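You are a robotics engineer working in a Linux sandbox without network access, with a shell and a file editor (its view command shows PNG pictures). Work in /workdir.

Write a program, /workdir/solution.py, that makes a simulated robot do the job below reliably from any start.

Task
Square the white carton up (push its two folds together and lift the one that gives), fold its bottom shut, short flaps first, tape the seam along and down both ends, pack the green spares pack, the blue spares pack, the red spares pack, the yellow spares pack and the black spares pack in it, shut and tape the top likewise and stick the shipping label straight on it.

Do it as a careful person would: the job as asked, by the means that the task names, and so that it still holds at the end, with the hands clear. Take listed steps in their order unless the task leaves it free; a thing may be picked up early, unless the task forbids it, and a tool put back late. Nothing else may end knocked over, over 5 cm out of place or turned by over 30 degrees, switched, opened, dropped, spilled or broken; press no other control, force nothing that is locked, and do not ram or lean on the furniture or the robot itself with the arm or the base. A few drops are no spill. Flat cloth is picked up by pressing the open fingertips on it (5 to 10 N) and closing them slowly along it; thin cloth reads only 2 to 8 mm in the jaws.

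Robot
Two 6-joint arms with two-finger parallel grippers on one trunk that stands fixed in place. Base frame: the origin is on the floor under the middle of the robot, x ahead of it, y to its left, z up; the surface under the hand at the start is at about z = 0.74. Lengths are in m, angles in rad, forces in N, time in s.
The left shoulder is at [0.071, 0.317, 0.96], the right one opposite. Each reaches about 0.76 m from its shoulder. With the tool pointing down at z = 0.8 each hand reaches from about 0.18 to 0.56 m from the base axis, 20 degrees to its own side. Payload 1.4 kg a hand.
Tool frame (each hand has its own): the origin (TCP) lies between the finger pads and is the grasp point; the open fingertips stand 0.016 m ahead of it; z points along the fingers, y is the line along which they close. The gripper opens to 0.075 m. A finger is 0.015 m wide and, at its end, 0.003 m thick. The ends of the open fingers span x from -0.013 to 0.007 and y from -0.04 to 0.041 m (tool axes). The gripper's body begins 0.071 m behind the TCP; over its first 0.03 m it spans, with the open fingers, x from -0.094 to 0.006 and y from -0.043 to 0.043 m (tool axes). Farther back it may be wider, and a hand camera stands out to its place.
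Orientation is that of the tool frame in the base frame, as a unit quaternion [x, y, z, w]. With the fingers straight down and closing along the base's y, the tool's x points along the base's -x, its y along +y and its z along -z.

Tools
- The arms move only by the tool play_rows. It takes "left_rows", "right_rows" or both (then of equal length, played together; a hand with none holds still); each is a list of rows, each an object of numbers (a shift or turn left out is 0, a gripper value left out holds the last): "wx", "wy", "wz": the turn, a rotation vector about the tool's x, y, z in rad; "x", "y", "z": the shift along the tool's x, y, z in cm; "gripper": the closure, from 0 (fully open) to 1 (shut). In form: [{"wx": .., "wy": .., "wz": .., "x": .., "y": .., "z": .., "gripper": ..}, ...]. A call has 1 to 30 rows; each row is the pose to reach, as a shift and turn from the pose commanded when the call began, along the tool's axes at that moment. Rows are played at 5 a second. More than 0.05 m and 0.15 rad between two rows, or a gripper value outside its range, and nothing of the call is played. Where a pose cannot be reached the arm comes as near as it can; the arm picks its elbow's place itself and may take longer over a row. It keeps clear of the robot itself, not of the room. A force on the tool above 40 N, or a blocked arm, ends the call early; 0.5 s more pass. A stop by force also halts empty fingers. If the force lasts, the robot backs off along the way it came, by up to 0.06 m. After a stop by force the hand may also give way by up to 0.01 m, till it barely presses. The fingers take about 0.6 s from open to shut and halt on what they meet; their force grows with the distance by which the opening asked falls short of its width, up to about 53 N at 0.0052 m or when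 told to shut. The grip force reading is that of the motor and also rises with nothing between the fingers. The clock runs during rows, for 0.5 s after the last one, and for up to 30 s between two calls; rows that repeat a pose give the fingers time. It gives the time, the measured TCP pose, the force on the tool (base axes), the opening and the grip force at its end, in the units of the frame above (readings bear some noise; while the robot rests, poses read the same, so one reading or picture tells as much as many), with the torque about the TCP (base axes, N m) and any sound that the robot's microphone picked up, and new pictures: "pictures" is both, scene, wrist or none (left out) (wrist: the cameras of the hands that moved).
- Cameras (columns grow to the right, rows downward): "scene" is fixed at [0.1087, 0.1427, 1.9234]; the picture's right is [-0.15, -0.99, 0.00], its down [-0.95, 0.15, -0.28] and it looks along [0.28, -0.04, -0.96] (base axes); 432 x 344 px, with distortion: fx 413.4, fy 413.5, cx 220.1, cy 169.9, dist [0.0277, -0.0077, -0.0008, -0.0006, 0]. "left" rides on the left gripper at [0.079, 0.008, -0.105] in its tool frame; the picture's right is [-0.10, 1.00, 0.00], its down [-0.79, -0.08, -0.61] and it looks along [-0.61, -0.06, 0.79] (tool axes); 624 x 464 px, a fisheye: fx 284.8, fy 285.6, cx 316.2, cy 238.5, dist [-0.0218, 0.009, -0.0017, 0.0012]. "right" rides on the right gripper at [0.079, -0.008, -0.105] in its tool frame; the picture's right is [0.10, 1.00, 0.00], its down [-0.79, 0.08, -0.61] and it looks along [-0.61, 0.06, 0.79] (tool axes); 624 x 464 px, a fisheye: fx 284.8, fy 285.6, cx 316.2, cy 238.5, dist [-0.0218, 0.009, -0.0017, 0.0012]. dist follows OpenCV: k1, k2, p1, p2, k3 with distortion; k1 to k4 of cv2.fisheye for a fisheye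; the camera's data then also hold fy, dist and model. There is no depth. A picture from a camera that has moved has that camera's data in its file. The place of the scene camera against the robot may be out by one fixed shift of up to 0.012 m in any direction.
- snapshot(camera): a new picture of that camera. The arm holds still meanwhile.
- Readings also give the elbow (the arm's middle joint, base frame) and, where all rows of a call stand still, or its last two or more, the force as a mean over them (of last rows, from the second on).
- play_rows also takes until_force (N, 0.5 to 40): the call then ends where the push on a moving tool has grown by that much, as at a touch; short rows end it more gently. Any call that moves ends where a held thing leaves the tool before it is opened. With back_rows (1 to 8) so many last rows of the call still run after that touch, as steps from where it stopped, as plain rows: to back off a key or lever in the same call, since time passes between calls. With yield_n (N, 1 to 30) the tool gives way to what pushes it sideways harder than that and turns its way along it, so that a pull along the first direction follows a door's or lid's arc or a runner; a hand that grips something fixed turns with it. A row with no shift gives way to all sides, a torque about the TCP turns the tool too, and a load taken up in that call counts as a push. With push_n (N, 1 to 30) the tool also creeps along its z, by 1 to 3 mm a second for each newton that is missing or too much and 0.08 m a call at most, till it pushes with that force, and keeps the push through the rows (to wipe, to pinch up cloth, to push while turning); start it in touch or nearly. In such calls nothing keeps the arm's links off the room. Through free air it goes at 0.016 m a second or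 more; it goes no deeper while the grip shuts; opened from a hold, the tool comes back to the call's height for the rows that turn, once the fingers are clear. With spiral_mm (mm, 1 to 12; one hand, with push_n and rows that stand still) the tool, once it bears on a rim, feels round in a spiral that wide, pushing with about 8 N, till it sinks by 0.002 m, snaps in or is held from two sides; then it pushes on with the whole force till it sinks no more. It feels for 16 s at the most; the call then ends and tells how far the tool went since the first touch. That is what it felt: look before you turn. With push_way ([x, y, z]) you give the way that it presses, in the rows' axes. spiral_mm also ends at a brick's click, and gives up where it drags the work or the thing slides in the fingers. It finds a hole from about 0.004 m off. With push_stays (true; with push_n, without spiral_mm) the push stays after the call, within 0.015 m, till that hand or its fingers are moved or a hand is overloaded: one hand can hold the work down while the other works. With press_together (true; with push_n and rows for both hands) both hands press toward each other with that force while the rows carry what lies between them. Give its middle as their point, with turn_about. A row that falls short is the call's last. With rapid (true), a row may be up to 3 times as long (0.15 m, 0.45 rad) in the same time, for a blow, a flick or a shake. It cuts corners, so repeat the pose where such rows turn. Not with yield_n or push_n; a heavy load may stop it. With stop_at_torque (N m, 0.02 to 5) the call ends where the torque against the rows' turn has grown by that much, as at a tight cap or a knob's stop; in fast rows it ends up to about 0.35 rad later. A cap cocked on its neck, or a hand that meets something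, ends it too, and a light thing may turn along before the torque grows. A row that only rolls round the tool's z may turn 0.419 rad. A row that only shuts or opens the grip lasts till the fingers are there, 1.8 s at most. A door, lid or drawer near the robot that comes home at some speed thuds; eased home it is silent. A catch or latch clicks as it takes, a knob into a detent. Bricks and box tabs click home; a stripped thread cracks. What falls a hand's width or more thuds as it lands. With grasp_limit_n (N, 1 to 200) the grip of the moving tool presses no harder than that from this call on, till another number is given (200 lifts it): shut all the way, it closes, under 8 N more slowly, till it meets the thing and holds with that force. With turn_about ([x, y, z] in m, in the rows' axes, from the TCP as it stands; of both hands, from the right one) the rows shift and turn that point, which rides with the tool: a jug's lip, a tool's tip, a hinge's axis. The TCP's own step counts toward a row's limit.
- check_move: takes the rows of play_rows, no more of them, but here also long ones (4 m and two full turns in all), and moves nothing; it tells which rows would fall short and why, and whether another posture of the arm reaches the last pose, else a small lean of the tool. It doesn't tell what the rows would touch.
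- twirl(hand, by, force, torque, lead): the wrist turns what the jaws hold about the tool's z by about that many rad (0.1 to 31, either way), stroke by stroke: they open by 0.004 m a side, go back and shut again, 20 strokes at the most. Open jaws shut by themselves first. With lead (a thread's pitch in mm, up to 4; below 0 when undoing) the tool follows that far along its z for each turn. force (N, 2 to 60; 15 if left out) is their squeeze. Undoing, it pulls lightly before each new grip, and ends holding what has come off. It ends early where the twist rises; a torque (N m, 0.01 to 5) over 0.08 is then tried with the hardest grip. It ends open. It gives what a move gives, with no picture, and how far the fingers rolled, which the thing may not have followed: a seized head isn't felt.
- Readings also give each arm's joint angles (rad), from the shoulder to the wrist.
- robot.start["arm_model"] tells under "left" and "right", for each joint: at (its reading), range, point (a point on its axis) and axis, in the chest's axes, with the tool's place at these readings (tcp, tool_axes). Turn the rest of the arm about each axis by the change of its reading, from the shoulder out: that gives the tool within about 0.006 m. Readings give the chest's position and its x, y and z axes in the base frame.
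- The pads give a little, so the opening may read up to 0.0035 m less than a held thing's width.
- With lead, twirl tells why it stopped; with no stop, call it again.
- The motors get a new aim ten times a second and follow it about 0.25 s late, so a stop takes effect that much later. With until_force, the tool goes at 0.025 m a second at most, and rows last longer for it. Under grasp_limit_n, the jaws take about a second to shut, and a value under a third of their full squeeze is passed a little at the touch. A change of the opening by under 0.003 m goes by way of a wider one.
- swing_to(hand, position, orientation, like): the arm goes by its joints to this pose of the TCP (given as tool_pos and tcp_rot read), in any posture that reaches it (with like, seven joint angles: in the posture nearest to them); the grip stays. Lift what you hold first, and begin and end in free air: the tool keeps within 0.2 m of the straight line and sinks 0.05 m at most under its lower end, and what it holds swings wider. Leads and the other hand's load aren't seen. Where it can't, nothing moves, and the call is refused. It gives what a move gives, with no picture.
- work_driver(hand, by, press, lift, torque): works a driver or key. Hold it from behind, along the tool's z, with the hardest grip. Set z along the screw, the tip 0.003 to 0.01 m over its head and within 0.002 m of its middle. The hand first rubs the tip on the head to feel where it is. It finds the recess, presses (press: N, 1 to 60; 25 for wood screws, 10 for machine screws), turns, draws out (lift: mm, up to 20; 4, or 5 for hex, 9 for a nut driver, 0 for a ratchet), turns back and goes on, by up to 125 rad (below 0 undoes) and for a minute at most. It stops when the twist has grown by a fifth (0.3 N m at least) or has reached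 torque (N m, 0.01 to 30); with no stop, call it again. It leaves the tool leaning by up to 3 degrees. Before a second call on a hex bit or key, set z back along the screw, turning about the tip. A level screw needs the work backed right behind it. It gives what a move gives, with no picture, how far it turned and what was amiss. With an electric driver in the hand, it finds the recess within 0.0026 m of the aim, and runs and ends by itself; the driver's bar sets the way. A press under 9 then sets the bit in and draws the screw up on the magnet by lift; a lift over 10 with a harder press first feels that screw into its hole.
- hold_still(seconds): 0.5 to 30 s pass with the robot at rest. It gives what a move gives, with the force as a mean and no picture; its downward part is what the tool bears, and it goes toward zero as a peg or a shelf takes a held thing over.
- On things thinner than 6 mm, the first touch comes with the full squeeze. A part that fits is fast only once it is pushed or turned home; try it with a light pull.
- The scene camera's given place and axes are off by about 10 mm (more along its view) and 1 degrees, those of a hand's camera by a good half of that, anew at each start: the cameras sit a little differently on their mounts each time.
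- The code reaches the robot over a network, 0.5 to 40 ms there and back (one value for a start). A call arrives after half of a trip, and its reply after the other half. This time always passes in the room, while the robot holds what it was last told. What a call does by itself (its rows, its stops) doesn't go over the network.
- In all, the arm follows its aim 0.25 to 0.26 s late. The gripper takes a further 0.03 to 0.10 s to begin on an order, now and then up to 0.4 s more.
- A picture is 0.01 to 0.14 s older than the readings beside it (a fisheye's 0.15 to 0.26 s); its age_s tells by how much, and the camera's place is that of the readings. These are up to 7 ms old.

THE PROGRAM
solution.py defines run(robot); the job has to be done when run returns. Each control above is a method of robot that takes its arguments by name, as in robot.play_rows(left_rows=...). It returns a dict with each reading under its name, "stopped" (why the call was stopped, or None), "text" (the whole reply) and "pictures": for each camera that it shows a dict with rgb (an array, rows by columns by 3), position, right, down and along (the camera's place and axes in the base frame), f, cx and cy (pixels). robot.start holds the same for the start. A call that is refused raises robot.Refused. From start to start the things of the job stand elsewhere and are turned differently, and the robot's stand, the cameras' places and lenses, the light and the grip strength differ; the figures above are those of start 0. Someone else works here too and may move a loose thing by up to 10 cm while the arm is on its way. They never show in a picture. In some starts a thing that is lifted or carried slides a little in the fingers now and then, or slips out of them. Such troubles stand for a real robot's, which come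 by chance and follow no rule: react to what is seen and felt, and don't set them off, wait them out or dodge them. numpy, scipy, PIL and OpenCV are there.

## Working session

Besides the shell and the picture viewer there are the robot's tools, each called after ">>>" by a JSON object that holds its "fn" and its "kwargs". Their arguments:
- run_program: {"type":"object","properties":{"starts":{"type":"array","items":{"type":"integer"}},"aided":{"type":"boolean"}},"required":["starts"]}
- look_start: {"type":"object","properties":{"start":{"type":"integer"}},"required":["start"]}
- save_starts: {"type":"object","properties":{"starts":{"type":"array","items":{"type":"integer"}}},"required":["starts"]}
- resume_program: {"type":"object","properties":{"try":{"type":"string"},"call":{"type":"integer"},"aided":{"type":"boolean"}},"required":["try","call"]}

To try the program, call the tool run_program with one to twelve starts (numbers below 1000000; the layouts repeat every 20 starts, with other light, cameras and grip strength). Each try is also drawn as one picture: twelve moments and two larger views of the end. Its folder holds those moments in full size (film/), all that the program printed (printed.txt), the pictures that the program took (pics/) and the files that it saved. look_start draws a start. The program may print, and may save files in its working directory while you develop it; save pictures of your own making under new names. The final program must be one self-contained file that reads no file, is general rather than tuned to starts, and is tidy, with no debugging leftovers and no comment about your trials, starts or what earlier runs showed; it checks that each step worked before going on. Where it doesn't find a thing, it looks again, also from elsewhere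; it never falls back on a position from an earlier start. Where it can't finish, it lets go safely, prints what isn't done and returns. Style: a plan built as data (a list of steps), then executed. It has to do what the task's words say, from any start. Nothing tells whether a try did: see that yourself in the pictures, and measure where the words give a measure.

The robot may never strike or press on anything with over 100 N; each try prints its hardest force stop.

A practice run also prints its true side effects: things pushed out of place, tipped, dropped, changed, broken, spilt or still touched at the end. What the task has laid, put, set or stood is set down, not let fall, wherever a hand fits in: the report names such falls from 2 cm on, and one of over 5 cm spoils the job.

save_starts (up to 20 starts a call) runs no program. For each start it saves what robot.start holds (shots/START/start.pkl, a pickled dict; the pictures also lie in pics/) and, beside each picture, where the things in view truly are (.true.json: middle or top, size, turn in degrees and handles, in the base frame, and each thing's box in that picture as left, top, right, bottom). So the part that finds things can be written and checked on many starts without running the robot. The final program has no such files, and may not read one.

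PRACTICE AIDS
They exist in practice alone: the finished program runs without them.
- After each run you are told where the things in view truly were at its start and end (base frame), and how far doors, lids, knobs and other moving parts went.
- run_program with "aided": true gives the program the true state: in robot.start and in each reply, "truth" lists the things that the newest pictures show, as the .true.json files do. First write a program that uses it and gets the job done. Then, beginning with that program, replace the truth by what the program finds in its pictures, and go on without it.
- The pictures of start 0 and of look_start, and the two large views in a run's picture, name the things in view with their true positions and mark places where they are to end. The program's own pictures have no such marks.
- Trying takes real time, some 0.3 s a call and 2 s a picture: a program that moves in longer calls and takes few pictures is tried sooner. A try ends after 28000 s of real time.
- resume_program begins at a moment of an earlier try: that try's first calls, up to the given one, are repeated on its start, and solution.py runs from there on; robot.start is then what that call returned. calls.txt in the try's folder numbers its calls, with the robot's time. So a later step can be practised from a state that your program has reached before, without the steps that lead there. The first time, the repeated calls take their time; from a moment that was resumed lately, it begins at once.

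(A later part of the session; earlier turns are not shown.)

View /workdir/w/b.png

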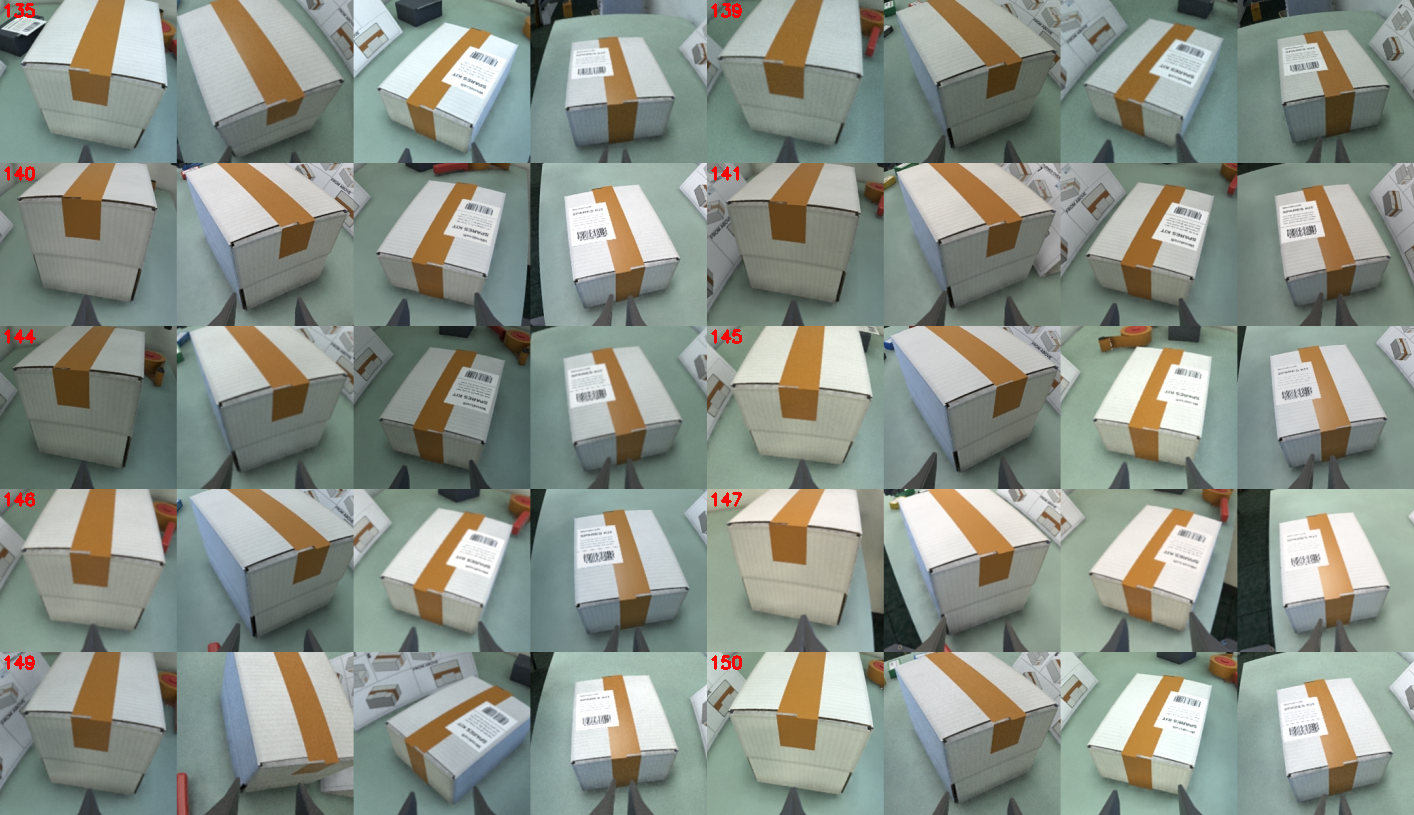

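View /workdir/w/a.png

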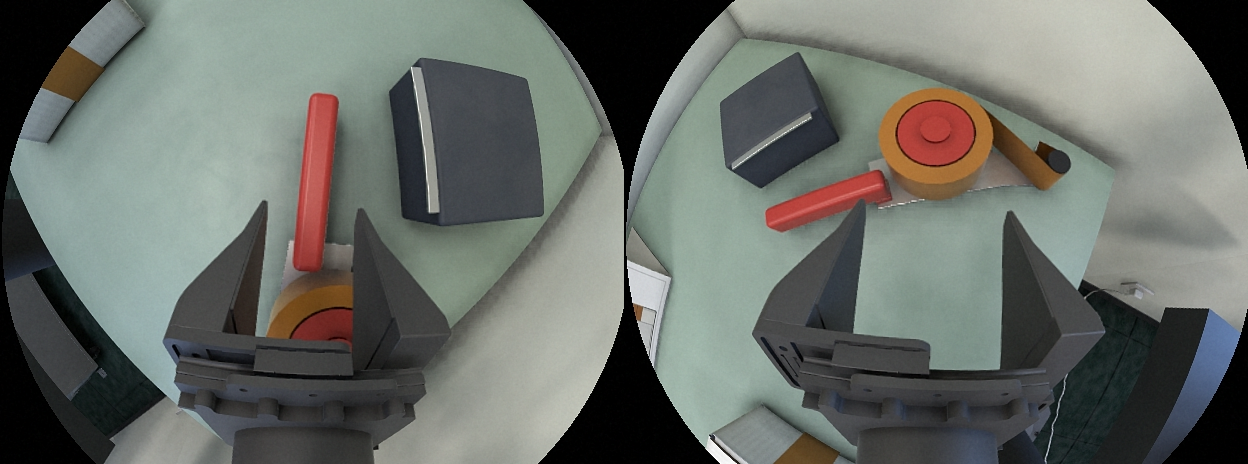

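```bash
cd /workdir; cat src/g_eyes.py; wc -l src/*.py
```

```text
from d_see import *
from f_plan import *

USUAL_ERRORS = np.r_[0.006, 0.01, 0.012, 0.06, 0.025, 0.04, [0.02] * 3, [0.006] * 3, [0.01] * 3]
TIP_CORNERS = np.array([[0.0058, side * 0.039, 0.0155] for side in (-1, 1)])
WIDE, CLOSE = (40, 28, 18, 10, 6, 4), (12, 7, 4)
MISFIT = 0.025


class Eyes:
    """Looks with the hands' cameras and keeps the places of the things up to date."""

    def __init__(self, planner):
        self.planner, self.rig, self.things = planner, planner.rig, planner.things
        self.table_colours, self.doubted = {}, None

    def view(self, arm):
        """A new picture by this hand, once it has come to rest, with the robot masked out."""
        self.rig.settle()
        picture = self.rig.robot.snapshot(camera=arm.hand)["pictures"][arm.hand]
        if arm not in self.table_colours:
            self.table_colours[arm] = table_colour(Camera(picture, *arm.camera(arm.q)))
        view = View(arm, picture, self.table_colours[arm])
        own, other = (self.planner.outline(each, each.q) for each in (arm, self.rig.other(arm)))
        view.hide_balls(np.r_[own[UPPER_ARM], other])
        view.hide(corners_of(TRUNK[0]))
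        fingers = np.split(own[FINGERS], 2)
        for part in (*fingers, np.r_[fingers[0][-3:], fingers[1][-3:], own[FINGERS.stop:][:6]]):
            view.hide((part[:, None, :3] + (part[:, None, 3:] + 0.002) * block(2)).reshape(-1, 3))
        return view

    def look(self, arms, target, distance=0.32, slope=55, swing=0, spread=0.0, grip=None):
        """Views of a point, or of one beside it for each hand, from about this far, this steeply and this much from the hand's own side."""
        changes = sorted(product((0, 1, 2, -1), (0, 1, -1, 2), (0, 1, -1, 2, -2), (0, 2, -2)), key=np.linalg.norm)
        options = [(distance + 0.04 * d, slope + 10 * s, swing + 20 * w, 20 * r) for d, s, w, r in changes]
        goals, partner = {}, () if len(arms) == 2 else None
        for arm in arms:
            aim = lambda *option: [self.planner.viewpoint(arm, target + Y * arm.side * spread, *option)]
            goals[arm] = aim(*self.planner.choose(arm, "look", options, aim, partner=partner))[0].but(grip=grip)
            partner = self.planner.posed(arm, goals[arm])
        self.planner.go(goals)
        return [self.view(arm) for arm in arms]

    def fingertips(self, views):
        """The pixels of a hand's open fingertips: the ends of what stays dark in all of its views."""
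        light = np.max([view.log[..., 1] for view in views], axis=0)
        tips = []
        for u, v in views[0].pixels(Frame(*views[0].arm.pose(views[0].q))(TIP_CORNERS)).astype(int) - 35:
            rows, columns = np.nonzero(cv2.resize(light[v:v + 70, u:u + 70], None, fx=4, fy=4, interpolation=cv2.INTER_CUBIC) < -0.45)
            if not len(rows):
                raise Trouble("a fingertip does not show in its hand's pictures")
            tips.append([u + (columns[rows < rows.min() + 6].mean() - 1.5) / 4, v + (rows.min() - 1.5) / 4])
        return np.array(tips)

    def calibrate(self, views, things, reaches):
        """Find how each arm's readings and camera are off, from varied views of the same things."""
        own = {arm: [view for view in views if view.arm is arm] for arm in self.rig.arms}
        tips = {arm: self.fingertips(own[arm]) for arm in own}
        middles = {arm: arm_base(arm.hand) + [0.3, 0, -0.15] for arm in own}

        def place_cameras(errors):
            doubts = []
            for arm, arm_errors in zip(own, np.split(errors, 2)):
                arm.errors = arm_errors
                for view in own[arm]:
                    view.p, view.R = arm.camera(view.q)
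                doubts += [arm.errors / USUAL_ERRORS, (view.pixels(Frame(*arm.pose(view.q))(TIP_CORNERS)) - tips[arm]).ravel() / 0.6,
                           (arm.pose(joints_for(arm.hand, middles[arm], DOWN)[0])[0] - middles[arm]) / 0.002]
            return np.concatenate(doubts)

        matches = fit(views, things, reaches, np.concatenate([arm.errors for arm in own]), place_cameras)
        for arm in own:
            arm.goal = Goal(*arm.pose(arm.aim))
        return matches

    def spot(self, thing, views, low, high, level=TABLE, yaws=None):
        """Place a thing where the views show it within an area; gives how well they do, or 0."""
        match, frame = search(views, thing.pattern, low, high, rad(thing.yaws if yaws is None else yaws), level)
        seen = thing.moved(frame)
        edges = match >= 0.48 and (fit(views, [seen], CLOSE)[0] if thing.outlines else 8)
        if edges < 8:
            return 0
        thing.frame = seen.frame
        return match * edges

    def likeliest(self, name, views, middle, within, level=TABLE):
        """A thing the way up that the views show best round a point, and how well they do."""
        guises = overturned(name) or [deepcopy(self.things[name])]
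        return max(((guise, self.spot(guise, views, middle[:2] - within, middle[:2] + within, level)) for guise in guises), key=lambda pair: pair[1])

    def find(self, arm, name):
        """Look for a thing round its last place, on the table or on a pack, from one side after another; gives the views that show it."""
        thing, last, views = self.things[name], self.things[name].frame, []
        for distance, slope, swing, within in ((0.28, 65, 0, 0.13), (0.38, 60, 40, 0.25), (0.4, 55, -30, 0.4)):
            views += self.look([arm], last(thing.centre), distance, slope, swing, grip=0)
            seen, score = self.likeliest(name, views, last.p, within)
            for pack in {self.things.get(colour) for colour in PACKS} - {None, thing}:
                if score and box_gaps(seen.frame.balls(seen.balls()), pack.boxes()).min() < -0.016:
                    perched, perched_score = self.likeliest(name, views, seen.frame.p, 0.025, pack.frame(pack.size)[2])
                    seen = perched if perched_score > score / 2 else seen
            if score > 9:
                vars(thing).update(vars(seen))
                return views
        raise Trouble(f"the {name} is not to be seen")

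    def find_inside(self, arm, colour, levels):
        """A pack as it lies in the open carton, on one of these levels, placed in the carton's axes; None if it is not there."""
        carton = self.things["carton"].frame
        for swing in (0, 60):
            view, = views = self.look([arm], carton.p, 0.38, 80, swing, grip=0)
            light, floor = view.log.max(2), carton(grid(np.linspace(-0.07, 0.07), np.linspace(-0.11, 0.11), FLOOR))
            view.maps["black"] = np.uint8(255 * ramp(light - np.quantile(view.sample(floor, light), 0.35), -0.45, -0.75))
            found = []
            for pack, level in product(overturned(colour), levels):
                pattern = [*pack.pattern[:2], ("not " + colour, pack.size[2], patch(*pack.size[:2] / 2 + 0.012, rim=0.006))]
                found.append((*search(views, pattern, carton.p[:2] - [0.07, 0.11], carton.p[:2] + [0.07, 0.11], rad(range(0, 180, 10)), TABLE + level), pack))
            match, frame, pack = max(found, key=lambda each: each[0])
            if match > 0.5:
                pack.frame = Frame(carton.local(frame.p), carton.R.T @ frame.R)
                return pack

    def confirm(self, arm, name):
        """See from where the hand is that a thing is still there, and exactly where."""
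        thing, last = self.things[name], self.things[name].frame
        if not self.spot(thing, [self.view(arm)], last.p[:2] - 0.015, last.p[:2] + 0.015, last.p[2], np.degrees(last.yaw) + np.arange(-12, 13, 4)):
            self.find(arm, name)
            raise Trouble(f"the {name} was not where it had been")

    def misfit(self, views, carton, slack=0.0):
        """How much of the views contradicts a supposed carton: table seen in it, and card seen beside it."""
        filled = [corners_of(box, 0.012 + slack) for name, thing in {**self.things, "carton": carton}.items() if name != "table" for box in thing.boxes()]
        table_top = self.things["table"].frame(block([*2 * (HALF_TABLE - 0.06), 0]))
        body = carton.frame(carton.solids[0] - slack * np.sign(carton.solids[0] - carton.centre) * [1, 1, 0])
        wrong, area = 0, 2000
        for view in views:
            inside = view.within(body) & view.clear
            if carton.raised():
                inside &= ~view.cover(np.vstack(carton.raised()))
            beside = view.cover(table_top) & view.cover(carton.frame(resting((0.5, 0.7, 0.3)))) & ~view.cover(*filled) & view.clear
            tableness = view.maps["table"].astype(int) - view.maps["wall"]
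            amiss = inside & (tableness > 100) | beside & (tableness < -150)
            wrong += np.sum(cv2.erode(amiss, np.ones((5, 5))))
            area += np.sum(inside)
        return wrong / area

    def match_carton(self, views, carton, shift):
        """How many points of a carton's outline match the views once it is fitted to them from beside its place, and that fit."""
        carton = carton.but(frame=carton.frame.then([*shift, 0]))
        matches = fit(views, [carton], WIDE)[0]
        return matches * (self.misfit(views, carton) < MISFIT), carton

    def find_carton(self, arms=None, others=()):
        """Look at the carton from one side after another, till it is found as supposed or as one of the others; gives the views."""
        supposed = self.things["carton"]
        for distance, slope, swing in ((0.42, 55, 20), (0.46, 60, 45), (0.46, 65, -10)):
            views = self.look(arms or self.rig.arms, supposed.frame(supposed.centre * [1, 1, 0]), distance, slope, swing, 0.05)
            for shift in sorted(product((0, -0.08, 0.08), repeat=2), key=np.linalg.norm):
                matches, carton = max((self.match_carton(views, carton, shift) for carton in (supposed, *others)),
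                                      key=lambda match: match[0] * (1.3 if match[1].stance == supposed.stance else 1))
                if matches >= 20 * len(views):
                    self.things["carton"] = carton
                    return views
        raise Trouble(f"the carton is not to be seen as it should be ({supposed.stance})")

    def confirm_carton(self, *arms):
        """See from where the hands are that the carton is still there, unless a better look has since settled that doubt."""
        carton = self.things["carton"]
        settled = self.doubted not in (None, carton) and carton.off(self.doubted) < 0.008
        if not settled and self.misfit([self.view(arm) for arm in arms], carton, 0.006) > MISFIT:
            self.doubted = carton
            raise Trouble("the carton was not where it had been")

    def roller_offset(self, arm, along):
        """How far the tape on the gun's roller is to the side of the seam, seen by a hand that looks along the seam; None if it does not show."""
        view, top, across = self.view(arm), self.things["carton"].top, np.arange(-0.07, 0.07, 0.0005)
        ahead = grid(across, np.linspace(0.03, 0.08, 16), SKIN)
        lines = [top(ahead @ rz(slant) + Y * max(along, -0.065)) for slant in np.linspace(-0.08, 0.08, 9)]
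        light = np.transpose([view.sample(points, view.log[..., 1].copy()).mean(1) for points in lines])
        dark = cv2.morphologyEx(light, cv2.MORPH_BLACKHAT, np.ones((17, 1))).max(1) * (np.abs(across) < 0.02)
        seam = across[np.argmax(dark)] if dark.max() > 0.06 else 0
        heights = sorted(np.arange(min(-0.003, 0.4 * (along + HALF_LENGTH)), 0.04, 0.001), key=lambda height: abs(height - 0.003))
        levels = view.sample(top(grid(across, heights, along + 0.012)[..., [0, 2, 1]]), view.map("tape")).T > 100
        spans = [across[level][[0, -1]] - seam for level in levels if level.sum() > np.clip(levels.sum(1).max() - 14, 50, 86)][:12]
        if len(spans) < 5:
            return None
        low, high = np.median(spans, axis=0)
        hidden = TAPE_WIDTH - (high - low)
        return (low + high + np.sign(low + high) * hidden * (hidden > 0.006)) / 2

    def taped(self, views):
        """The least share of the seam, and of a stretch over the edge and down either end, that the views show covered with tape."""
        top, shares = self.things["carton"].top, []
        seam, beyond = (grid([-0.006, 0.006], np.arange(*span, 0.002), SKIN) for span in ((-0.115, 0.115), (HALF_LENGTH - 0.01, HALF_LENGTH + 0.044)))
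        end = beyond - np.maximum(beyond[..., 1:2] - HALF_LENGTH - SKIN, 0) * (Y + UP)
        for normal, points in ((UP, seam), (Y, end), (-Y, end * [1, -1, 1])):
            facing = [view for view in views if (top.local(view.p) - points[0, 0]) @ normal > 0.03]
            seen = [np.array([view.shows("tape", top(points + Y * slack)) for view in facing]) for slack in (-0.006, 0, 0.006)]
            shares.append(max(np.sum(each > 0.4) / max(np.isfinite(each).sum(), 1) for each in seen))
        return min(shares)

    def label_offered(self, arm):
        """Look whether the label lies on its feeder."""
        label = self.things["feeder"].frame.then(UP * FEEDER_TOP)
        return np.nanmean(self.look([arm], label.p, 0.3, 60)[0].shows("pale", label(patch(0.035, 0.03, 0.015)[None]))) > 0.5

    def label_slant(self, views):
        """The angle, in degrees, between the carton's edges and the lines of print on its top."""
        points = grid(np.arange(-0.08, 0.08, 0.001), np.arange(-0.11, 0.11, 0.001), SKIN)
        angles, sharpness, area = np.arange(-45, 45.0), 0, 0
        for view in views:
            light, clear = (view.sample(self.things["carton"].top(points), image) for image in (view.log[..., 0].copy(), view.clear))
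            ink = points[(cv2.morphologyEx(light, cv2.MORPH_BLACKHAT, np.ones((11, 11))) > 0.12) & (clear > 0)]
            lines = [np.histogram(ink @ rz(rad(angle))[:, 1], np.arange(-0.1505, 0.15, 0.002))[0] for angle in angles]
            sharpness, area = sharpness + np.sum(np.diff(lines) ** 2, axis=1), max(area, len(ink))
        if area < 320:
            raise Trouble("the label does not show on the carton")
        return angles[np.argmax(sharpness)]
   105 src/a_base.py
    79 src/b_body.py
   205 src/b_rig.py
    29 src/c_cam.py
   181 src/d_see.py
    61 src/dev.py
    76 src/dev2.py
   235 src/e_world.py
   178 src/f_plan.py
   217 src/g_eyes.py
   195 src/h_poses.py
   174 src/i_layout.py
   140 src/j_job.py
   286 src/k_table.py
   374 src/l_carton.py
    67 src/m_label.py
    52 src/n_run.py
  2654 total
```

```bash
cd /workdir; cat src/j_job.py src/k_table.py src/n_run.py
```

```text
from g_eyes import *
from i_layout import *

HOVER, LIFT = 0.075, 0.035


class Job:
    """What the steps work with: the arms, the eyes, what is known of the table, and picking and placing."""

    def __init__(self, robot):
        self.rig, self.things = Rig(robot), {}
        self.left, self.right = self.arms = self.rig.arms
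        self.planner = Planner(self.rig, self.things)
        self.eyes, self.layout = Eyes(self.planner), Layout(self.planner)
        self.held, self.fallen, self.stowed, self.blocked, self.tape_runs = {}, set(), {}, [], []
        self.first_views, self.gun_home, self.gun_place, self.label_hold = [], None, None, None
        self.retrying, self.gun_doubted, self.overbend, self.tape_aside = False, False, 129, 0

    @property
    def carton(self):
        return self.things["carton"]

    def move(self, goals, **pace):
        self.rig.move(goals, **pace)

    def go(self, goals, **scene):
        self.planner.go(goals, **scene)

    def rest(self, *arms, **scene):
        """Take arms to their own sides, a single one farther out if the other is in the way."""
        goals = {arm: at_rest(arm) for arm in arms}
        if len(arms) == 1:
            arm, = arms
            swing = self.planner.best(arm, zip((0, 25, 50, 75)), lambda swing: [at_rest(arm, swing)], enough=0.02, **scene)[1]
            goals[arm] = at_rest(arm, *swing)
        self.go({arm: goal for arm, goal in goals.items() if not np.allclose(arm.goal.p, goal.p)})

    def reached(self, within, *arms):
        return all(np.linalg.norm(arm.where(arm.goal.point) - arm.goal.spot) < within for arm in arms)

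    def check_reached(self, what, within, *arms):
        if not self.reached(within, *arms):
            raise Trouble(what)

    def above_goal(self, arm):
        return (arm.where(arm.goal.point) - arm.goal.spot)[2]

    def check_down(self, what, within, arm):
        if self.above_goal(arm) > within:
            raise Trouble(what)

    def check_grip(self, arm, name, width):
        if abs(arm.width + 0.001 - width) > 0.005:
            raise Trouble(f"the {name} is not in the {arm.hand} hand")

    def holds_label(self):
        return self.label_hold is not None and self.right.width < 0.001

    def usable(self, arm, name, frame, grasps, room=0.008, **more):
        """The grasps in which the hand can take or leave a thing at a place, with any more things about."""
        thing = self.things[name]
        others = {other: self.things[other] for other in self.things if other != name}
        gap = self.planner.gauge(arm, [name], {**others, **more}, (), width=min(thing.width + 0.024, JAWS))
        return (grasp for grasp in grasps if self.planner.rate(arm, [holding(frame, grasp, up) for up in np.linspace(0, HOVER, 4)], gap, room) > room)

    def make_way(self, arm, grasp, *frames):
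        """Rest the other arm well clear of where this one is to take or leave a thing."""
        swept = np.vstack([self.planner.posed(arm, holding(frame, grasp, up)) for frame in frames for up in (0, HOVER)]) + [0, 0, 0, 0.03]
        self.rest(self.rig.other(arm), partner=np.r_[swept, self.planner.posed(arm)])

    def take(self, arm, name, grasp):
        thing = self.things[name]
        self.go({arm: holding(thing.frame, grasp, HOVER, closure_for(thing.width + 0.024))})
        self.eyes.confirm(arm, name)
        self.move({arm: [holding(thing.frame, grasp, up) for up in (LIFT, 0)]}, speed=0.08)
        self.check_down(f"the {arm.hand} hand has not got down round the {name}", 0.009, arm)
        self.rig.grip(1, arm)
        self.check_grip(arm, name, thing.width)
        self.hold(arm, name, self.things.pop(name), grasp)
        self.move({arm: holding(thing.frame, grasp, LIFT)}, speed=0.08)
        self.check_grip(arm, name, thing.width)

    def hold(self, arm, name, thing, grasp):
        self.held[arm] = name, thing, grasp
        arm.load, arm.burden = (thing.weight, grasp.local(thing.centre)), grasp.inverse().balls(thing.balls())

    def part_with(self, arm, frame):
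        name, thing, _ = self.held.pop(arm)
        self.things[name], thing.frame = thing, frame
        arm.load, arm.burden = None, NOTHING

    def put(self, arm, frame=None):
        """Set down what the hand holds, at a place or where it was taken; if it has slid in the fingers, it lands early."""
        name, thing, grasp = self.held[arm]
        frame = frame or thing.frame
        self.go({arm: holding(frame, grasp, LIFT)}, speed=0.16)
        with suppress(Trouble):
            self.move({arm: holding(frame, grasp)}, speed=0.025, until_force=25)
        self.check_grip(arm, name, thing.width)
        self.part_with(arm, frame)
        self.rig.grip(closure_for(thing.width + 0.024), arm)
        self.move({arm: holding(frame, grasp, HOVER)}, speed=0.1)

    def carry(self, arm, name, places, grasps, room=0.008):
        """Carry a thing to the first of these places that can be reached with it; tells whether there is one."""
        grasps = list(self.usable(arm, name, self.things[name].frame, grasps, room))
        for frame in places if grasps else ():
            for grasp in self.usable(arm, name, frame, grasps):
                self.make_way(arm, grasp, self.things[name].frame, frame)
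                self.take(arm, name, grasp)
                self.put(arm, frame)
                return True
        return False

    def eased(self, arm):
        """The hand where it is, without its push and a little more open; straight up from there if it bears down hard."""
        return Goal(*arm.pose()).but(UP * 0.045 * (arm.goal.push[2] < -15), grip=1 if len(arm.burden) else closure_for(arm.width + 0.008))

    def way_out(self, arm):
        ways = [UP * 0.04 * up - arm.goal.R[:, 2] * 0.04 * back + Y * 0.04 * arm.side * out for up, back, out in product((1, 0), repeat=3)]
        return arm.goal.but(*self.planner.best(arm, zip(ways), lambda way: [arm.goal.but(way)])[1])

    def let_go(self):
        """Back off whatever the hands touch, set down what they hold, except for the sticky label, and go to rest."""
        for arm in self.arms:
            if arm in self.held and abs(arm.width - self.held[arm][1].width) > 0.006:
                (name, _, grasp), (p, R) = self.held[arm], arm.pose()
                fallen = Frame(p, R @ grasp.R.T).then(-grasp.p)
                self.part_with(arm, standing(*fallen.p[:2], fallen.yaw))
                self.fallen.add(name)
        if self.label_hold and not self.holds_label():
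            self.right.burden, self.label_hold = NOTHING, None
        touching = [arm for arm in self.arms if arm not in self.held and self.planner.gauge(arm)(arm.q) < 0.01]
        if touching:
            self.move({arm: self.eased(arm) for arm in touching}, speed=0.05, rest=2)
            self.move({arm: self.way_out(arm) for arm in touching}, speed=0.05)
        for arm, (_, thing, grasp) in list(self.held.items()):
            self.make_way(arm, grasp, thing.frame)
            self.put(arm)
        self.rest(*self.arms)
from j_job import *

# What is looked for at first: by which hand, and between which corners.
SOUGHT = {"sheet": ("left", (0.48, -0.3), (0.9, 0.45)), "feeder": ("right", (0.22, -0.68), (0.82, -0.05)),
          "gun": ("right", (0.12, -0.58), (0.6, 0)), **dict.fromkeys(PACKS, ("left", (0.12, -0.1), (0.85, 0.78))),
          "table": ("right", (0.38, -0.15), (0.73, 0.25))}
# Gaps wished for round the tape gun, the widest first: to other things, to the work, and for the hand that takes it.
GUN_GAPS = np.array([(35, 35, 12), (25, 15, 12), (25, 0, 12), (15, 0, 7), (20, -15, 7), (4, -15, 6), (4, -30, 4)]) / 1000


def calibrate(job):
    """Find the flat carton, and from many views of it how the arms and their cameras are off."""
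    job.things["unseen"] = UNSEEN
    job.rest(*job.arms)
    for y, swing in ((0.05, 20), (0.15, 0), (-0.05, 40)):
        views = job.eyes.look(job.arms, np.array([0.42, y, TABLE]), 0.42, 55, swing)
        match, frame = max((search([view], FLAT_PATTERN, (0.17, -0.25), (0.62, 0.35), rad(range(-42, 43, 6))) for view in views), key=lambda found: found[0])
        if match > 0.6:
            break
    else:
        raise Trouble("the flat carton is not to be seen")
    carton = Carton(frame.then(-Y * FLAT_MIDDLE))
    for arm in job.arms:
        job.rest(job.rig.other(arm))
        for goal in job.planner.varied_views(arm, frame(Y * 0.04 * arm.side), 7):
            job.go({arm: goal})
            views.append(job.eyes.view(arm))
    if job.eyes.calibrate(views, [carton], WIDE)[0] < 60 * len(views):
        raise Trouble("the views of the flat carton do not agree")
    job.things["carton"], job.first_views = carton, views


def survey(job):
    """Find everything else on the table, and refine the calibration on all of it."""
    makers = {"table": make_table, "sheet": make_sheet, "feeder": make_feeder, "gun": make_gun}
    views, found = list(job.first_views), {}
    for arm, (x, y) in product(job.arms[::-1], ((0.55, 0.3), (0.4, 0.45))):
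        job.rest(job.rig.other(arm))
        views += job.eyes.look([arm], np.array([x, y * arm.side, TABLE]), 0.38, 65)
    for name, (hand, low, high) in SOUGHT.items():
        found[name] = make_pack(name) if name in PACKS else makers[name]()
        targets = list(product((0.7, 0.3), repeat=2))
        while not job.eyes.spot(found[name], views, low, high):
            if not targets:
                raise Trouble(f"the {name} is not to be seen")
            arm = getattr(job, hand)
            job.rest(job.rig.other(arm))
            views += job.eyes.look([arm], np.r_[low + np.subtract(high, low) * targets.pop(), TABLE], 0.38, 60)
    job.things.update(found)
    del job.things["unseen"]
    job.rest(job.left)
    views += job.eyes.find(job.right, "feeder")
    job.eyes.calibrate(views, [thing for thing in job.things.values() if thing.outlines], CLOSE)
    job.gun_home = job.things["gun"].frame
    job.layout.choose_stations()
    job.layout.choose_station("label", {"gun": job.things["gun"]}, [label_knack(job.things["feeder"])])


def drawing_way(job, arm, name):
    """The best shift by which to slide a thing into easier reach (None if none is clear), and whether it can be grasped there."""
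    thing = job.things[name]
    others, balls = [box for other in job.things if other != name for box in job.things[other].boxes()], thing.balls()
    grasps, toward = (pack_grasps(thing, FAR_TILTS), arm_base(arm.hand)) if name in PACKS else (gun_grasps(thing.lie), [0.4, 0.18 * arm.side, 0])
    frame, homeward = thing.frame, unit((toward - thing.frame.p) * [1, 1, 0])
    leeway = max(0.003 - box_gaps(frame.balls(balls), others).min(), 0)

    def worth(shift):
        end = Frame(frame.p + shift, frame.R)
        gaps = [box_gaps(frame.toward(end, share).balls(balls), others).min() for share in np.linspace(0.2, 1, 5)]
        gap = min(gaps) + leeway if job.layout.on_table(thing, end) else 0
        graspable = any(job.usable(arm, name, end, grasps, 0.02))
        return min(gap, 0.008), graspable, min(gap, 0.015), shift @ homeward - np.linalg.norm(shift) * (1.5 if graspable else 0)

    shift = max((rz(rad(bearing)) @ homeward * length for bearing in range(-75, 76, 15) for length in (0.025, 0.045, 0.07, 0.1, 0.14)), key=worth)
    gap, graspable, *_ = worth(shift)
    return (shift, graspable) if gap > 0 else (None, False)


def draw_near(job, arm, name):
    """Slide a pack or the tape gun into easier reach under the fingertips; tells whether there is a clear way for that."""
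    thing = job.things[name]
    job.eyes.find(arm, name)
    frame, shift = thing.frame, drawing_way(job, arm, name)[0]
    if shift is None:
        return False
    if name in PACKS:
        tipping = lambda spot: np.max(np.abs(frame.local(spot + 0.7 * thing.size[2] * unit(shift)))[:2] - thing.size[:2] / 2)
        spots = sorted(frame(grid((0, 0.25, -0.25), (0, 0.12, -0.12, 0.24, -0.24), 1).reshape(-1, 3) * thing.size), key=tipping)
        options, enough = product(spots, product(range(15, 46, 5), (0,), (0, 100, -100))), 0.01
    else:
        options, enough = product([frame([*GUN_LIES[thing.lie](ROLL)[:2], thing.height])], DAB_STYLES), ROOMY
    keys = lambda spot, style: [dabbing(arm, spot + shift * k, style, up) for k in (0, 1) for up in (0, 0.03)]
    spot, style = job.planner.choose(arm, f"reach the {name}", options, keys, enough=enough, touch=[name], width=0.015)
    start, end = (dabbing(arm, spot + shift * k, style, 0, 6) for k in (0, 1))
    pull = start.push + 0.45 * (6 + thing.weight) * unit(shift)
    job.go({arm: dabbing(arm, spot, style, 0.03, grip=1 if style[2] else 0.8)})
    job.move({arm: [dabbing(arm, spot, style), start, start.but(push=pull), end.but(push=pull), end,
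                    dabbing(arm, spot + shift, style), dabbing(arm, spot + shift, style, 0.03)]}, speed=0.05)
    thing.frame = Frame(frame.p + shift, frame.R)
    job.eyes.find(arm, name)
    return True


def bring_gun(job, place, near_enough=0.0):
    """Bring the tape gun to a place, tipping it onto its proper side and taking it anew as often as need be; tells whether it lies there."""
    gun, ends = job.things["gun"], [-ROLL, ROLL]
    for _ in range(7):
        off = np.linalg.norm(gun.frame(ends) - place(ends), axis=1).max() if gun.lie == "side" else np.inf
        if off < 0.025:
            return True
        if gun.lie == "side" and job.carry(job.right, "gun", [place], gun_grasps()):
            job.eyes.confirm(job.right, "gun")
            continue
        if off < near_enough:
            break
        lean = tipped(gun.lie)
        stages = [frame.then(lean.p, lean.R) for frame in places_near(place, np.arange(0.2, 0.66, 0.03), np.arange(-0.5, 0.6, 0.03), range(0, 360, 20), 0.1)]
        for room, arm in product((0.008, 0), job.arms[::-1]):
            if job.carry(arm, "gun", job.layout.free_places("gun", stages, 0.025), gun_grasps(gun.lie), room):
                job.eyes.find(arm, "gun")
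                break
        else:
            arm = job.left if gun.frame(gun.centre)[1] > 0.1 else job.right
            job.rest(job.rig.other(arm))
            if not draw_near(job, arm, "gun"):
                break
    return False


def ready_gun(job):
    """See that the tape gun lies aside, turned so that it can be taken up for taping."""
    arm, gun = job.right, job.things["gun"]
    cartons = [Carton(job.layout.stations[name].frame, STATIONS[name][0], shut=90) for name in ("bottom", "top")]
    handy = lambda frame, room: all(any(job.usable(arm, "gun", frame, [taping_grasp(carton.stance)], room, carton=carton)) for carton in cartons)
    if gun.lie != "side":
        bring_gun(job, job.gun_home)
    if (job.carton.stance != "flat" or job.layout.spare(gun) > 0) and handy(gun.frame, 0.005):
        return
    for apart, spare, room in GUN_GAPS:
        places = places_near(gun.frame, np.arange(0.16, 0.62, 0.015), np.arange(-0.6, -0.1, 0.015), range(-150, 151, 10))
        if job.carry(arm, "gun", (frame for frame in job.layout.free_places("gun", places, apart, spare) if handy(frame, room)), gun_grasps()):
            return
    raise Trouble("there is no place to lay the tape gun aside")


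def stowing_grasps(job, pack, berth, carton):
    """The grasps in which a pack goes to a berth, the roomiest first."""
    arm, knack, walls = job.left, stow_knack(pack, berth), Carton(carton.frame, "upright")
    walls.hollow = True
    gap = job.planner.gauge(arm, ["carton"], {**job.layout.fixtures(), "carton": walls}, (), **knack.shape)
    rated = [(job.planner.rate(arm, knack.keys(arm, carton, grasp), gap, 0.005), grasp) for grasp, in knack.styles]
    return [grasp for room, grasp in sorted(rated, key=lambda pair: -min(pair[0], 0.012)) if room > 0.005]


def pack_places(job, colour, grasps, spare, carton):
    """Free places from which a pack can be taken in one of these grasps while the carton stands open."""
    places = places_near(job.things[colour].frame, np.arange(0.18, 0.66, 0.025), np.arange(0.1, 0.76, 0.025), range(0, 180, 30))
    return (frame for frame in job.layout.free_places(colour, places, 0.03, spare) if any(job.usable(job.left, colour, frame, grasps, 0.018, open_carton=carton)))


def free_up(job, colour, spare, carton):
    """Make a pack that cannot be grasped easier to get at, by sliding it or by moving one that is in its way; tells whether that can be done."""
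    arm, pack = job.left, job.things[colour]
    apart, reach = lambda frame: np.linalg.norm(frame.p - pack.frame.p), lambda frame: np.linalg.norm(frame.p - arm_base(arm.hand))
    others = {other: job.things[other].frame for other in set(PACKS) & set(job.things) - {colour}}
    in_way = [other for other, frame in others.items() if apart(frame) < (0.2 if reach(frame) < reach(pack.frame) + 0.02 else 0.1)]
    for other in () if drawing_way(job, arm, colour)[1] else sorted(in_way, key=lambda other: reach(others[other])):
        grasps = pack_grasps(job.things[other], FAR_TILTS)
        places = (frame for frame in pack_places(job, other, grasps[:2], spare, carton) if apart(frame) > 0.21)
        if job.carry(arm, other, places, grasps) if any(job.usable(arm, other, others[other], grasps)) else draw_near(job, arm, other):
            return True
    return draw_near(job, arm, colour)


def make_room(job):
    """Bring each pack to where it is out of the way, and can be grasped or drawn near past the open carton."""
    job.gun_place = job.things["gun"].frame
    job.layout.choose_stations(gun=job.things["gun"])
    arm, carton = job.left, job.layout.stations["pack"]

    def lies_well(colour, spare):
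        pack = job.things[colour]
        return job.layout.spare(pack) > spare / 2 and (carton.frame.local(pack.frame.p)[1] > HALF_LENGTH + 0.04 or any(
            job.usable(arm, colour, pack.frame, pack_grasps(pack, FAR_TILTS), max(spare / 2, 0.008), open_carton=carton)))

    for spare in (0.022, 0.022, 0.022, 0.012, 0.004, -0.01, -0.04):
        amiss = [colour for colour in PACKS if not lies_well(colour, spare)]
        if not amiss:
            return
        for colour in sorted(amiss, key=lambda colour: np.linalg.norm(job.things[colour].frame.p - arm_base(arm.hand))):
            grasps = pack_grasps(job.things[colour], FAR_TILTS)
            for _ in range(4):
                if any(job.usable(arm, colour, job.things[colour].frame, grasps)) or not free_up(job, colour, max(spare, 0), carton):
                    break
            if not lies_well(colour, spare):
                wishes = stowing_grasps(job, job.things[colour], BERTHS[colour], carton)[:4], grasps[:8]
                job.carry(arm, colour, chain(*(pack_places(job, colour, wish, max(spare, 0), carton) for wish in wishes)), grasps)
    raise Trouble("the packs cannot be got out of the way")


def bring_to_hand(job, colour, grasps):
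    """Gives one of these grasps in which a pack can be taken, once it or the packs round it have been moved as needed."""
    arm, pack = job.left, job.things[colour]
    for _ in range(8):
        for grasp in job.usable(arm, colour, pack.frame, grasps):
            return grasp
        if not job.carry(arm, colour, pack_places(job, colour, grasps[:4], -1, job.carton), pack_grasps(pack, FAR_TILTS)):
            free_up(job, colour, -1, job.carton)
    raise Trouble(f"the {colour} pack cannot be taken up for packing")


def free_berths(job, colour):
    """Berths for a pack, each on top of whatever lies there: those that bear it and keep it low first, and of these its own."""
    length, width, height = job.things[colour].size
    rated = []
    for x, y, _, lean in (BERTHS[colour], *SPARE_BERTHS):
        sole = patch(width / 2, length / 2, x, y)
        ground = np.zeros(len(sole))
        for pack in job.stowed.values():
            ground = np.maximum(ground, (np.abs(pack.frame.local(sole)) < pack.size / 2)[:, :2].all(1) * (pack.frame(pack.size)[2] - FLOOR))
        level = ground.max()
        unfit = np.mean(ground > level - 0.005) < 0.55 or job.blocked.count((x, y)) > 1
        rated.append((unfit, max(level + height, 0.056), (x, y, level, lean)))
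    return [berth for *_, berth in sorted(rated, key=lambda each: each[:2])]


def is_stowed(job, colour):
    """Look for a pack in the open carton, and note how it lies there."""
    tops = {round(pack.frame(pack.size)[2], 3) for other, pack in job.stowed.items() if other != colour}
    pack = job.eyes.find_inside(job.left, colour, {FLOOR} | tops)
    if pack:
        job.stowed[colour] = pack
        job.things.pop(colour, None)
    return bool(pack)


def stow(job, colour):
    """Set a pack down in the open carton."""
    if colour not in job.things:
        return
    arm, pack = job.left, job.things[colour]
    job.rest(job.right)
    for other in list(job.stowed) if job.retrying and job.blocked else ():
        is_stowed(job, other)
    for berth in free_berths(job, colour):
        grasps = stowing_grasps(job, pack, berth, job.carton)
        if grasps:
            break
    grasp = bring_to_hand(job, colour, grasps)
    job.take(arm, colour, grasp)
    job.eyes.find_carton([job.right])
    job.rest(job.right)
    above, *down = stowing(job.carton, pack, berth, grasp)
    job.go({arm: above}, speed=0.16)
    try:
        job.move({arm: down}, speed=0.07)
        job.check_grip(arm, colour, pack.width)
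        if job.above_goal(arm) > 0.012:
            job.blocked.append(berth[:2])
            raise Trouble(f"the {colour} pack does not go down to its berth")
        job.part_with(arm, Frame(np.add(berth[:3], UP * FLOOR), rz(np.pi / 2)))
        job.stowed[colour], job.blocked = job.things.pop(colour), []
        job.move({arm: arm.goal.but(grip=closure_for(pack.width + 0.008))}, rest=3)
    finally:
        job.move({arm: above}, speed=0.1)


def recover(job):
    """Let go safely, and find whatever has slipped from a hand."""
    job.let_go()
    for name in list(job.fallen):
        arm = job.left if job.things[name].frame.p[1] > -0.03 else job.right
        try:
            job.eyes.find(arm, name)
        except Trouble:
            if not (name in PACKS and job.carton.stance == "upright" and is_stowed(job, name)):
                job.rest(arm)
                job.eyes.find(job.rig.other(arm), name)
        job.fallen.remove(name)
    job.rest(*job.arms)


def return_gun(job):
    """Lay the tape gun back where it was found."""
    if not bring_gun(job, job.gun_home):
        raise Trouble("the tape gun is not back at its place")
from m_label import *

PLAN = [
    ("find the carton", calibrate),
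    ("find the other things", survey),
    ("lay the tape gun ready", ready_gun),
    ("move the packs out of the way", make_room),
    ("square the carton up", square_up),
    ("turn the carton bottom up", tip_over, "on flaps", "turn"),
    ("move the carton to where its bottom is shut", shift, "bottom"),
    ("fold the short bottom flaps", fold_short_flaps, "bottom", 132),
    ("fold the long bottom flaps", fold_long_flaps, "bottom"),
    ("tape the bottom", tape_seam, "bottom"),
    ("lay the carton on its side", tip_over, "on side", "pack"),
    ("stand the carton on its bottom", tip_over, "upright", "pack"),
    *[(f"pack the {colour} spares pack", stow, colour) for colour in PACKS],
    ("move the carton to where its top is shut", shift, "top"),
    ("fold the short top flaps", fold_short_flaps, "top", 124),
    ("fold the long top flaps", fold_long_flaps, "top"),
    ("tape the top", tape_seam, "top"),
    ("move the carton to where it is labelled", slide, "label"),
    ("peel the shipping label off its feeder", take_label),
    ("lay the shipping label on the carton", lay_label),
    ("press the shipping label down", press_label),
    ("put the tape gun back", return_gun),
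    ("take the hands clear", Job.let_go),
]
ATTEMPTS = 8


def attempt(job, action, *arguments):
    """Tells whether an action went through; whatever stops it, the hands must still be got clear."""
    try:
        action(job, *arguments)
    except Exception as trouble:
        print(f"Trouble: {trouble}.")
        return False
    return True


def run(robot):
    job = Job(robot)
    for number, (what, *step) in enumerate(PLAN):
        for tries in range(ATTEMPTS):
            job.retrying = tries > 0
            if attempt(job, *step):
                break
            any(attempt(job, recover) for _ in range(ATTEMPTS))
        else:
            print("Not done: " + "; ".join(what for what, *_ in PLAN[number:]) + ".")
            return
    print("The carton is packed, taped and labelled.")
```

```bash
cd /workdir; ls; ls -d */119_* 2>/dev/null; cat w/rp.py | head -80; cat w/build.py
```

```text
pics
runs
shots
solution.py
src
start0
w
runs/119_start135
runs/119_start139
runs/119_start140
runs/119_start141
runs/119_start144
runs/119_start145
runs/119_start146
runs/119_start147
runs/119_start149
runs/119_start150
"""offline replay of a run's views"""
import sys; sys.path[:0]=['/workdir/src','/workdir/w']
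from dev2 import *
import json
class Run:
    def __init__(s,name):
        s.d=d=sorted(glob.glob(f'/workdir/runs/{name}*'))[-1]; s.log=pickle.load(open(d+'/log.pkl','rb')); s.marks=pickle.load(open(d+'/job.pkl','rb'))
        snaps=[e for e in s.log if e[1]=='snapshot']; fs=sorted(glob.glob(d+'/pics/*.png'),key=lambda f:int(os.path.basename(f).split('_')[0]))[-len(snaps):]
        s.file={e[0]:f for e,f in zip(snaps,fs)}; s.hand={e[0]:e[2]['camera'] for e in snaps}
    def job(s,n):
        m=[m for m in s.marks if m[3]<=n] or s.marks[:1]; j=upgrade(pickle.loads(m[-1][2])); j.rig.robot=s; [a.__dict__.setdefault('astray',False) for a in j.arms]; return j
    def truth(s,n):
        class R: start={'truth':[t for e in s.log if e[0]<=n for t in e[3].get('truth',[])]}; Refused=None
        return {**(s.marks[0][4] if s.marks else {}),**Spy(R).T}
    def snapshot(s,camera): return {'pictures':{camera:s.pic}}
    def view(s,j,n):
        j.rig.note(dict([e[3] for e in s.log if e[0]<=n and 'clock' in e[3] and 'left_tool_pos' in e[3]][-1],stopped=None,text='')); f=s.file[n]
        s.pic=json.load(open(f[:-4]+'.json')); s.pic['rgb']=cv2.imread(f)[...,::-1]; s.pic.setdefault('f',s.pic.get('fx')); s.n=n; j.rig.settled=True
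        return j.eyes.view(getattr(j,s.hand[n]))
def wire(im,v,corners,col):
    for a,b in corners[v.silhouette(corners)]: cv2.polylines(im,[np.int32(v.pixels(np.linspace(a,b,12))*8)],0,col,1,cv2.LINE_AA,3)
def bgr(v): return np.ascontiguousarray(v.rgb[...,::-1])
def out(ims,cols=2,sc=.8):
    ims=[cv2.resize(i if i.ndim==3 else cv2.cvtColor(i,8),None,fx=sc,fy=sc,interpolation=cv2.INTER_AREA) for i in ims]
    while len(ims)%cols: ims.append(ims[0]*0)
    cv2.imwrite('/workdir/w/a.png',np.vstack([np.hstack(ims[i:i+cols]) for i in range(0,len(ims),cols)]))
def true_pack(T,c): p=make_pack(c); p.frame=standing(*T[c]['centre'][:2],rad(T[c]['yaw'])); return p
def showfit(j,V):
    ims=[]; C=j.carton
    filled=[corners_of(box,0.012) for name,thing in j.things.items() if name!='table' for box in thing.boxes()]
    tt=j.things["table"].frame(block([*2*(HALF_TABLE-.06),0]))
    for v in V:
        im=bgr(v); o=C.outlines[0]
        ins=v.within(C.frame(C.solids[0]))&v.clear; tn=v.maps['table'].astype(int)-v.maps['wall']
        if C.raised(): ins&=~v.cover(np.vstack(C.raised()))
        bes=v.cover(tt)&v.cover(C.frame(resting((0.5,0.7,0.3))))&~v.cover(*filled)&v.clear
        im[(ins&(tn>100))>0]=(0,255,0); im[(bes&(tn<-150))>0]=(255,0,255)
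        wire(im,v,C.frame(o[0]),(0,0,255)); e,r=v.edges(C.frame,o,6)
        for u in v.pixels(v.p+r@v.R.T): cv2.circle(im,np.int32(u+.5).tolist(),1,(255,255,0),-1)
        ims.append(im)
    return ims
"""concatenate src into one file: build.py [out]"""
import glob,re,sys,ast
HEAD='''"""Makes up a carton from the flat, packs five spares packs in it, tapes it and labels it, with two soft arms.

The hands' cameras find everything and calibrate the arms. The job is the list PLAN at the end of this file: each step
looks, acts and checks, and is tried again if it does not come out as it should.
"""
import re
from contextlib import suppress
from copy import deepcopy
from itertools import chain, product

import cv2
import numpy as np
from scipy.sparse.csgraph import dijkstra
from scipy.spatial.transform import Rotation as Rot
'''
PARTS=[('a_base','Geometry and kinematics'),('b_body','Frames, and the shape of the robot'),('b_rig','Moving the arms'),('e_world','The things on the table'),('f_plan','Finding clear poses and ways'),
 ('c_cam','Pictures'),('d_see',None),('g_eyes','Looking'),('h_poses','Poses of the hands at their work'),('i_layout','Where the work is done'),('j_job','Picking and placing'),
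 ('k_table','Steps: the table, the tape gun and the packs'),('l_carton','Steps: the carton'),('m_label','Steps: the label'),('n_run','The plan')]
o=HEAD
for m,title in PARTS:
    s=re.sub(r'^(from \S+ import .*|import .*)\n','',open(f'/workdir/src/{m}.py').read(),flags=re.M).strip()
    o+='\n\n'+(f'# {"-"*8} {title} '.ljust(120,'-')+'\n\n' if title else '')+s+'\n'
t=ast.parse(o); names=[n.name for n in t.body if hasattr(n,'name')]+[x.id for n in t.body if isinstance(n,ast.Assign) for g in n.targets for x in ast.walk(g) if isinstance(x,ast.Name)]
meths=[f.name for n in t.body if isinstance(n,ast.ClassDef) for f in n.body if hasattr(f,'name') and f.name[0]!='_']
print('lines',o.count('\n'),'longest',max(map(len,o.split('\n'))),'twice',{n for n in names if names.count(n)>1},'unused',[n for n in names+meths if len(re.findall(rf'\b{n}\b',o))<2])
open(sys.argv[1] if sys.argv[1:] else '/workdir/solution.py','w').write(o)
```

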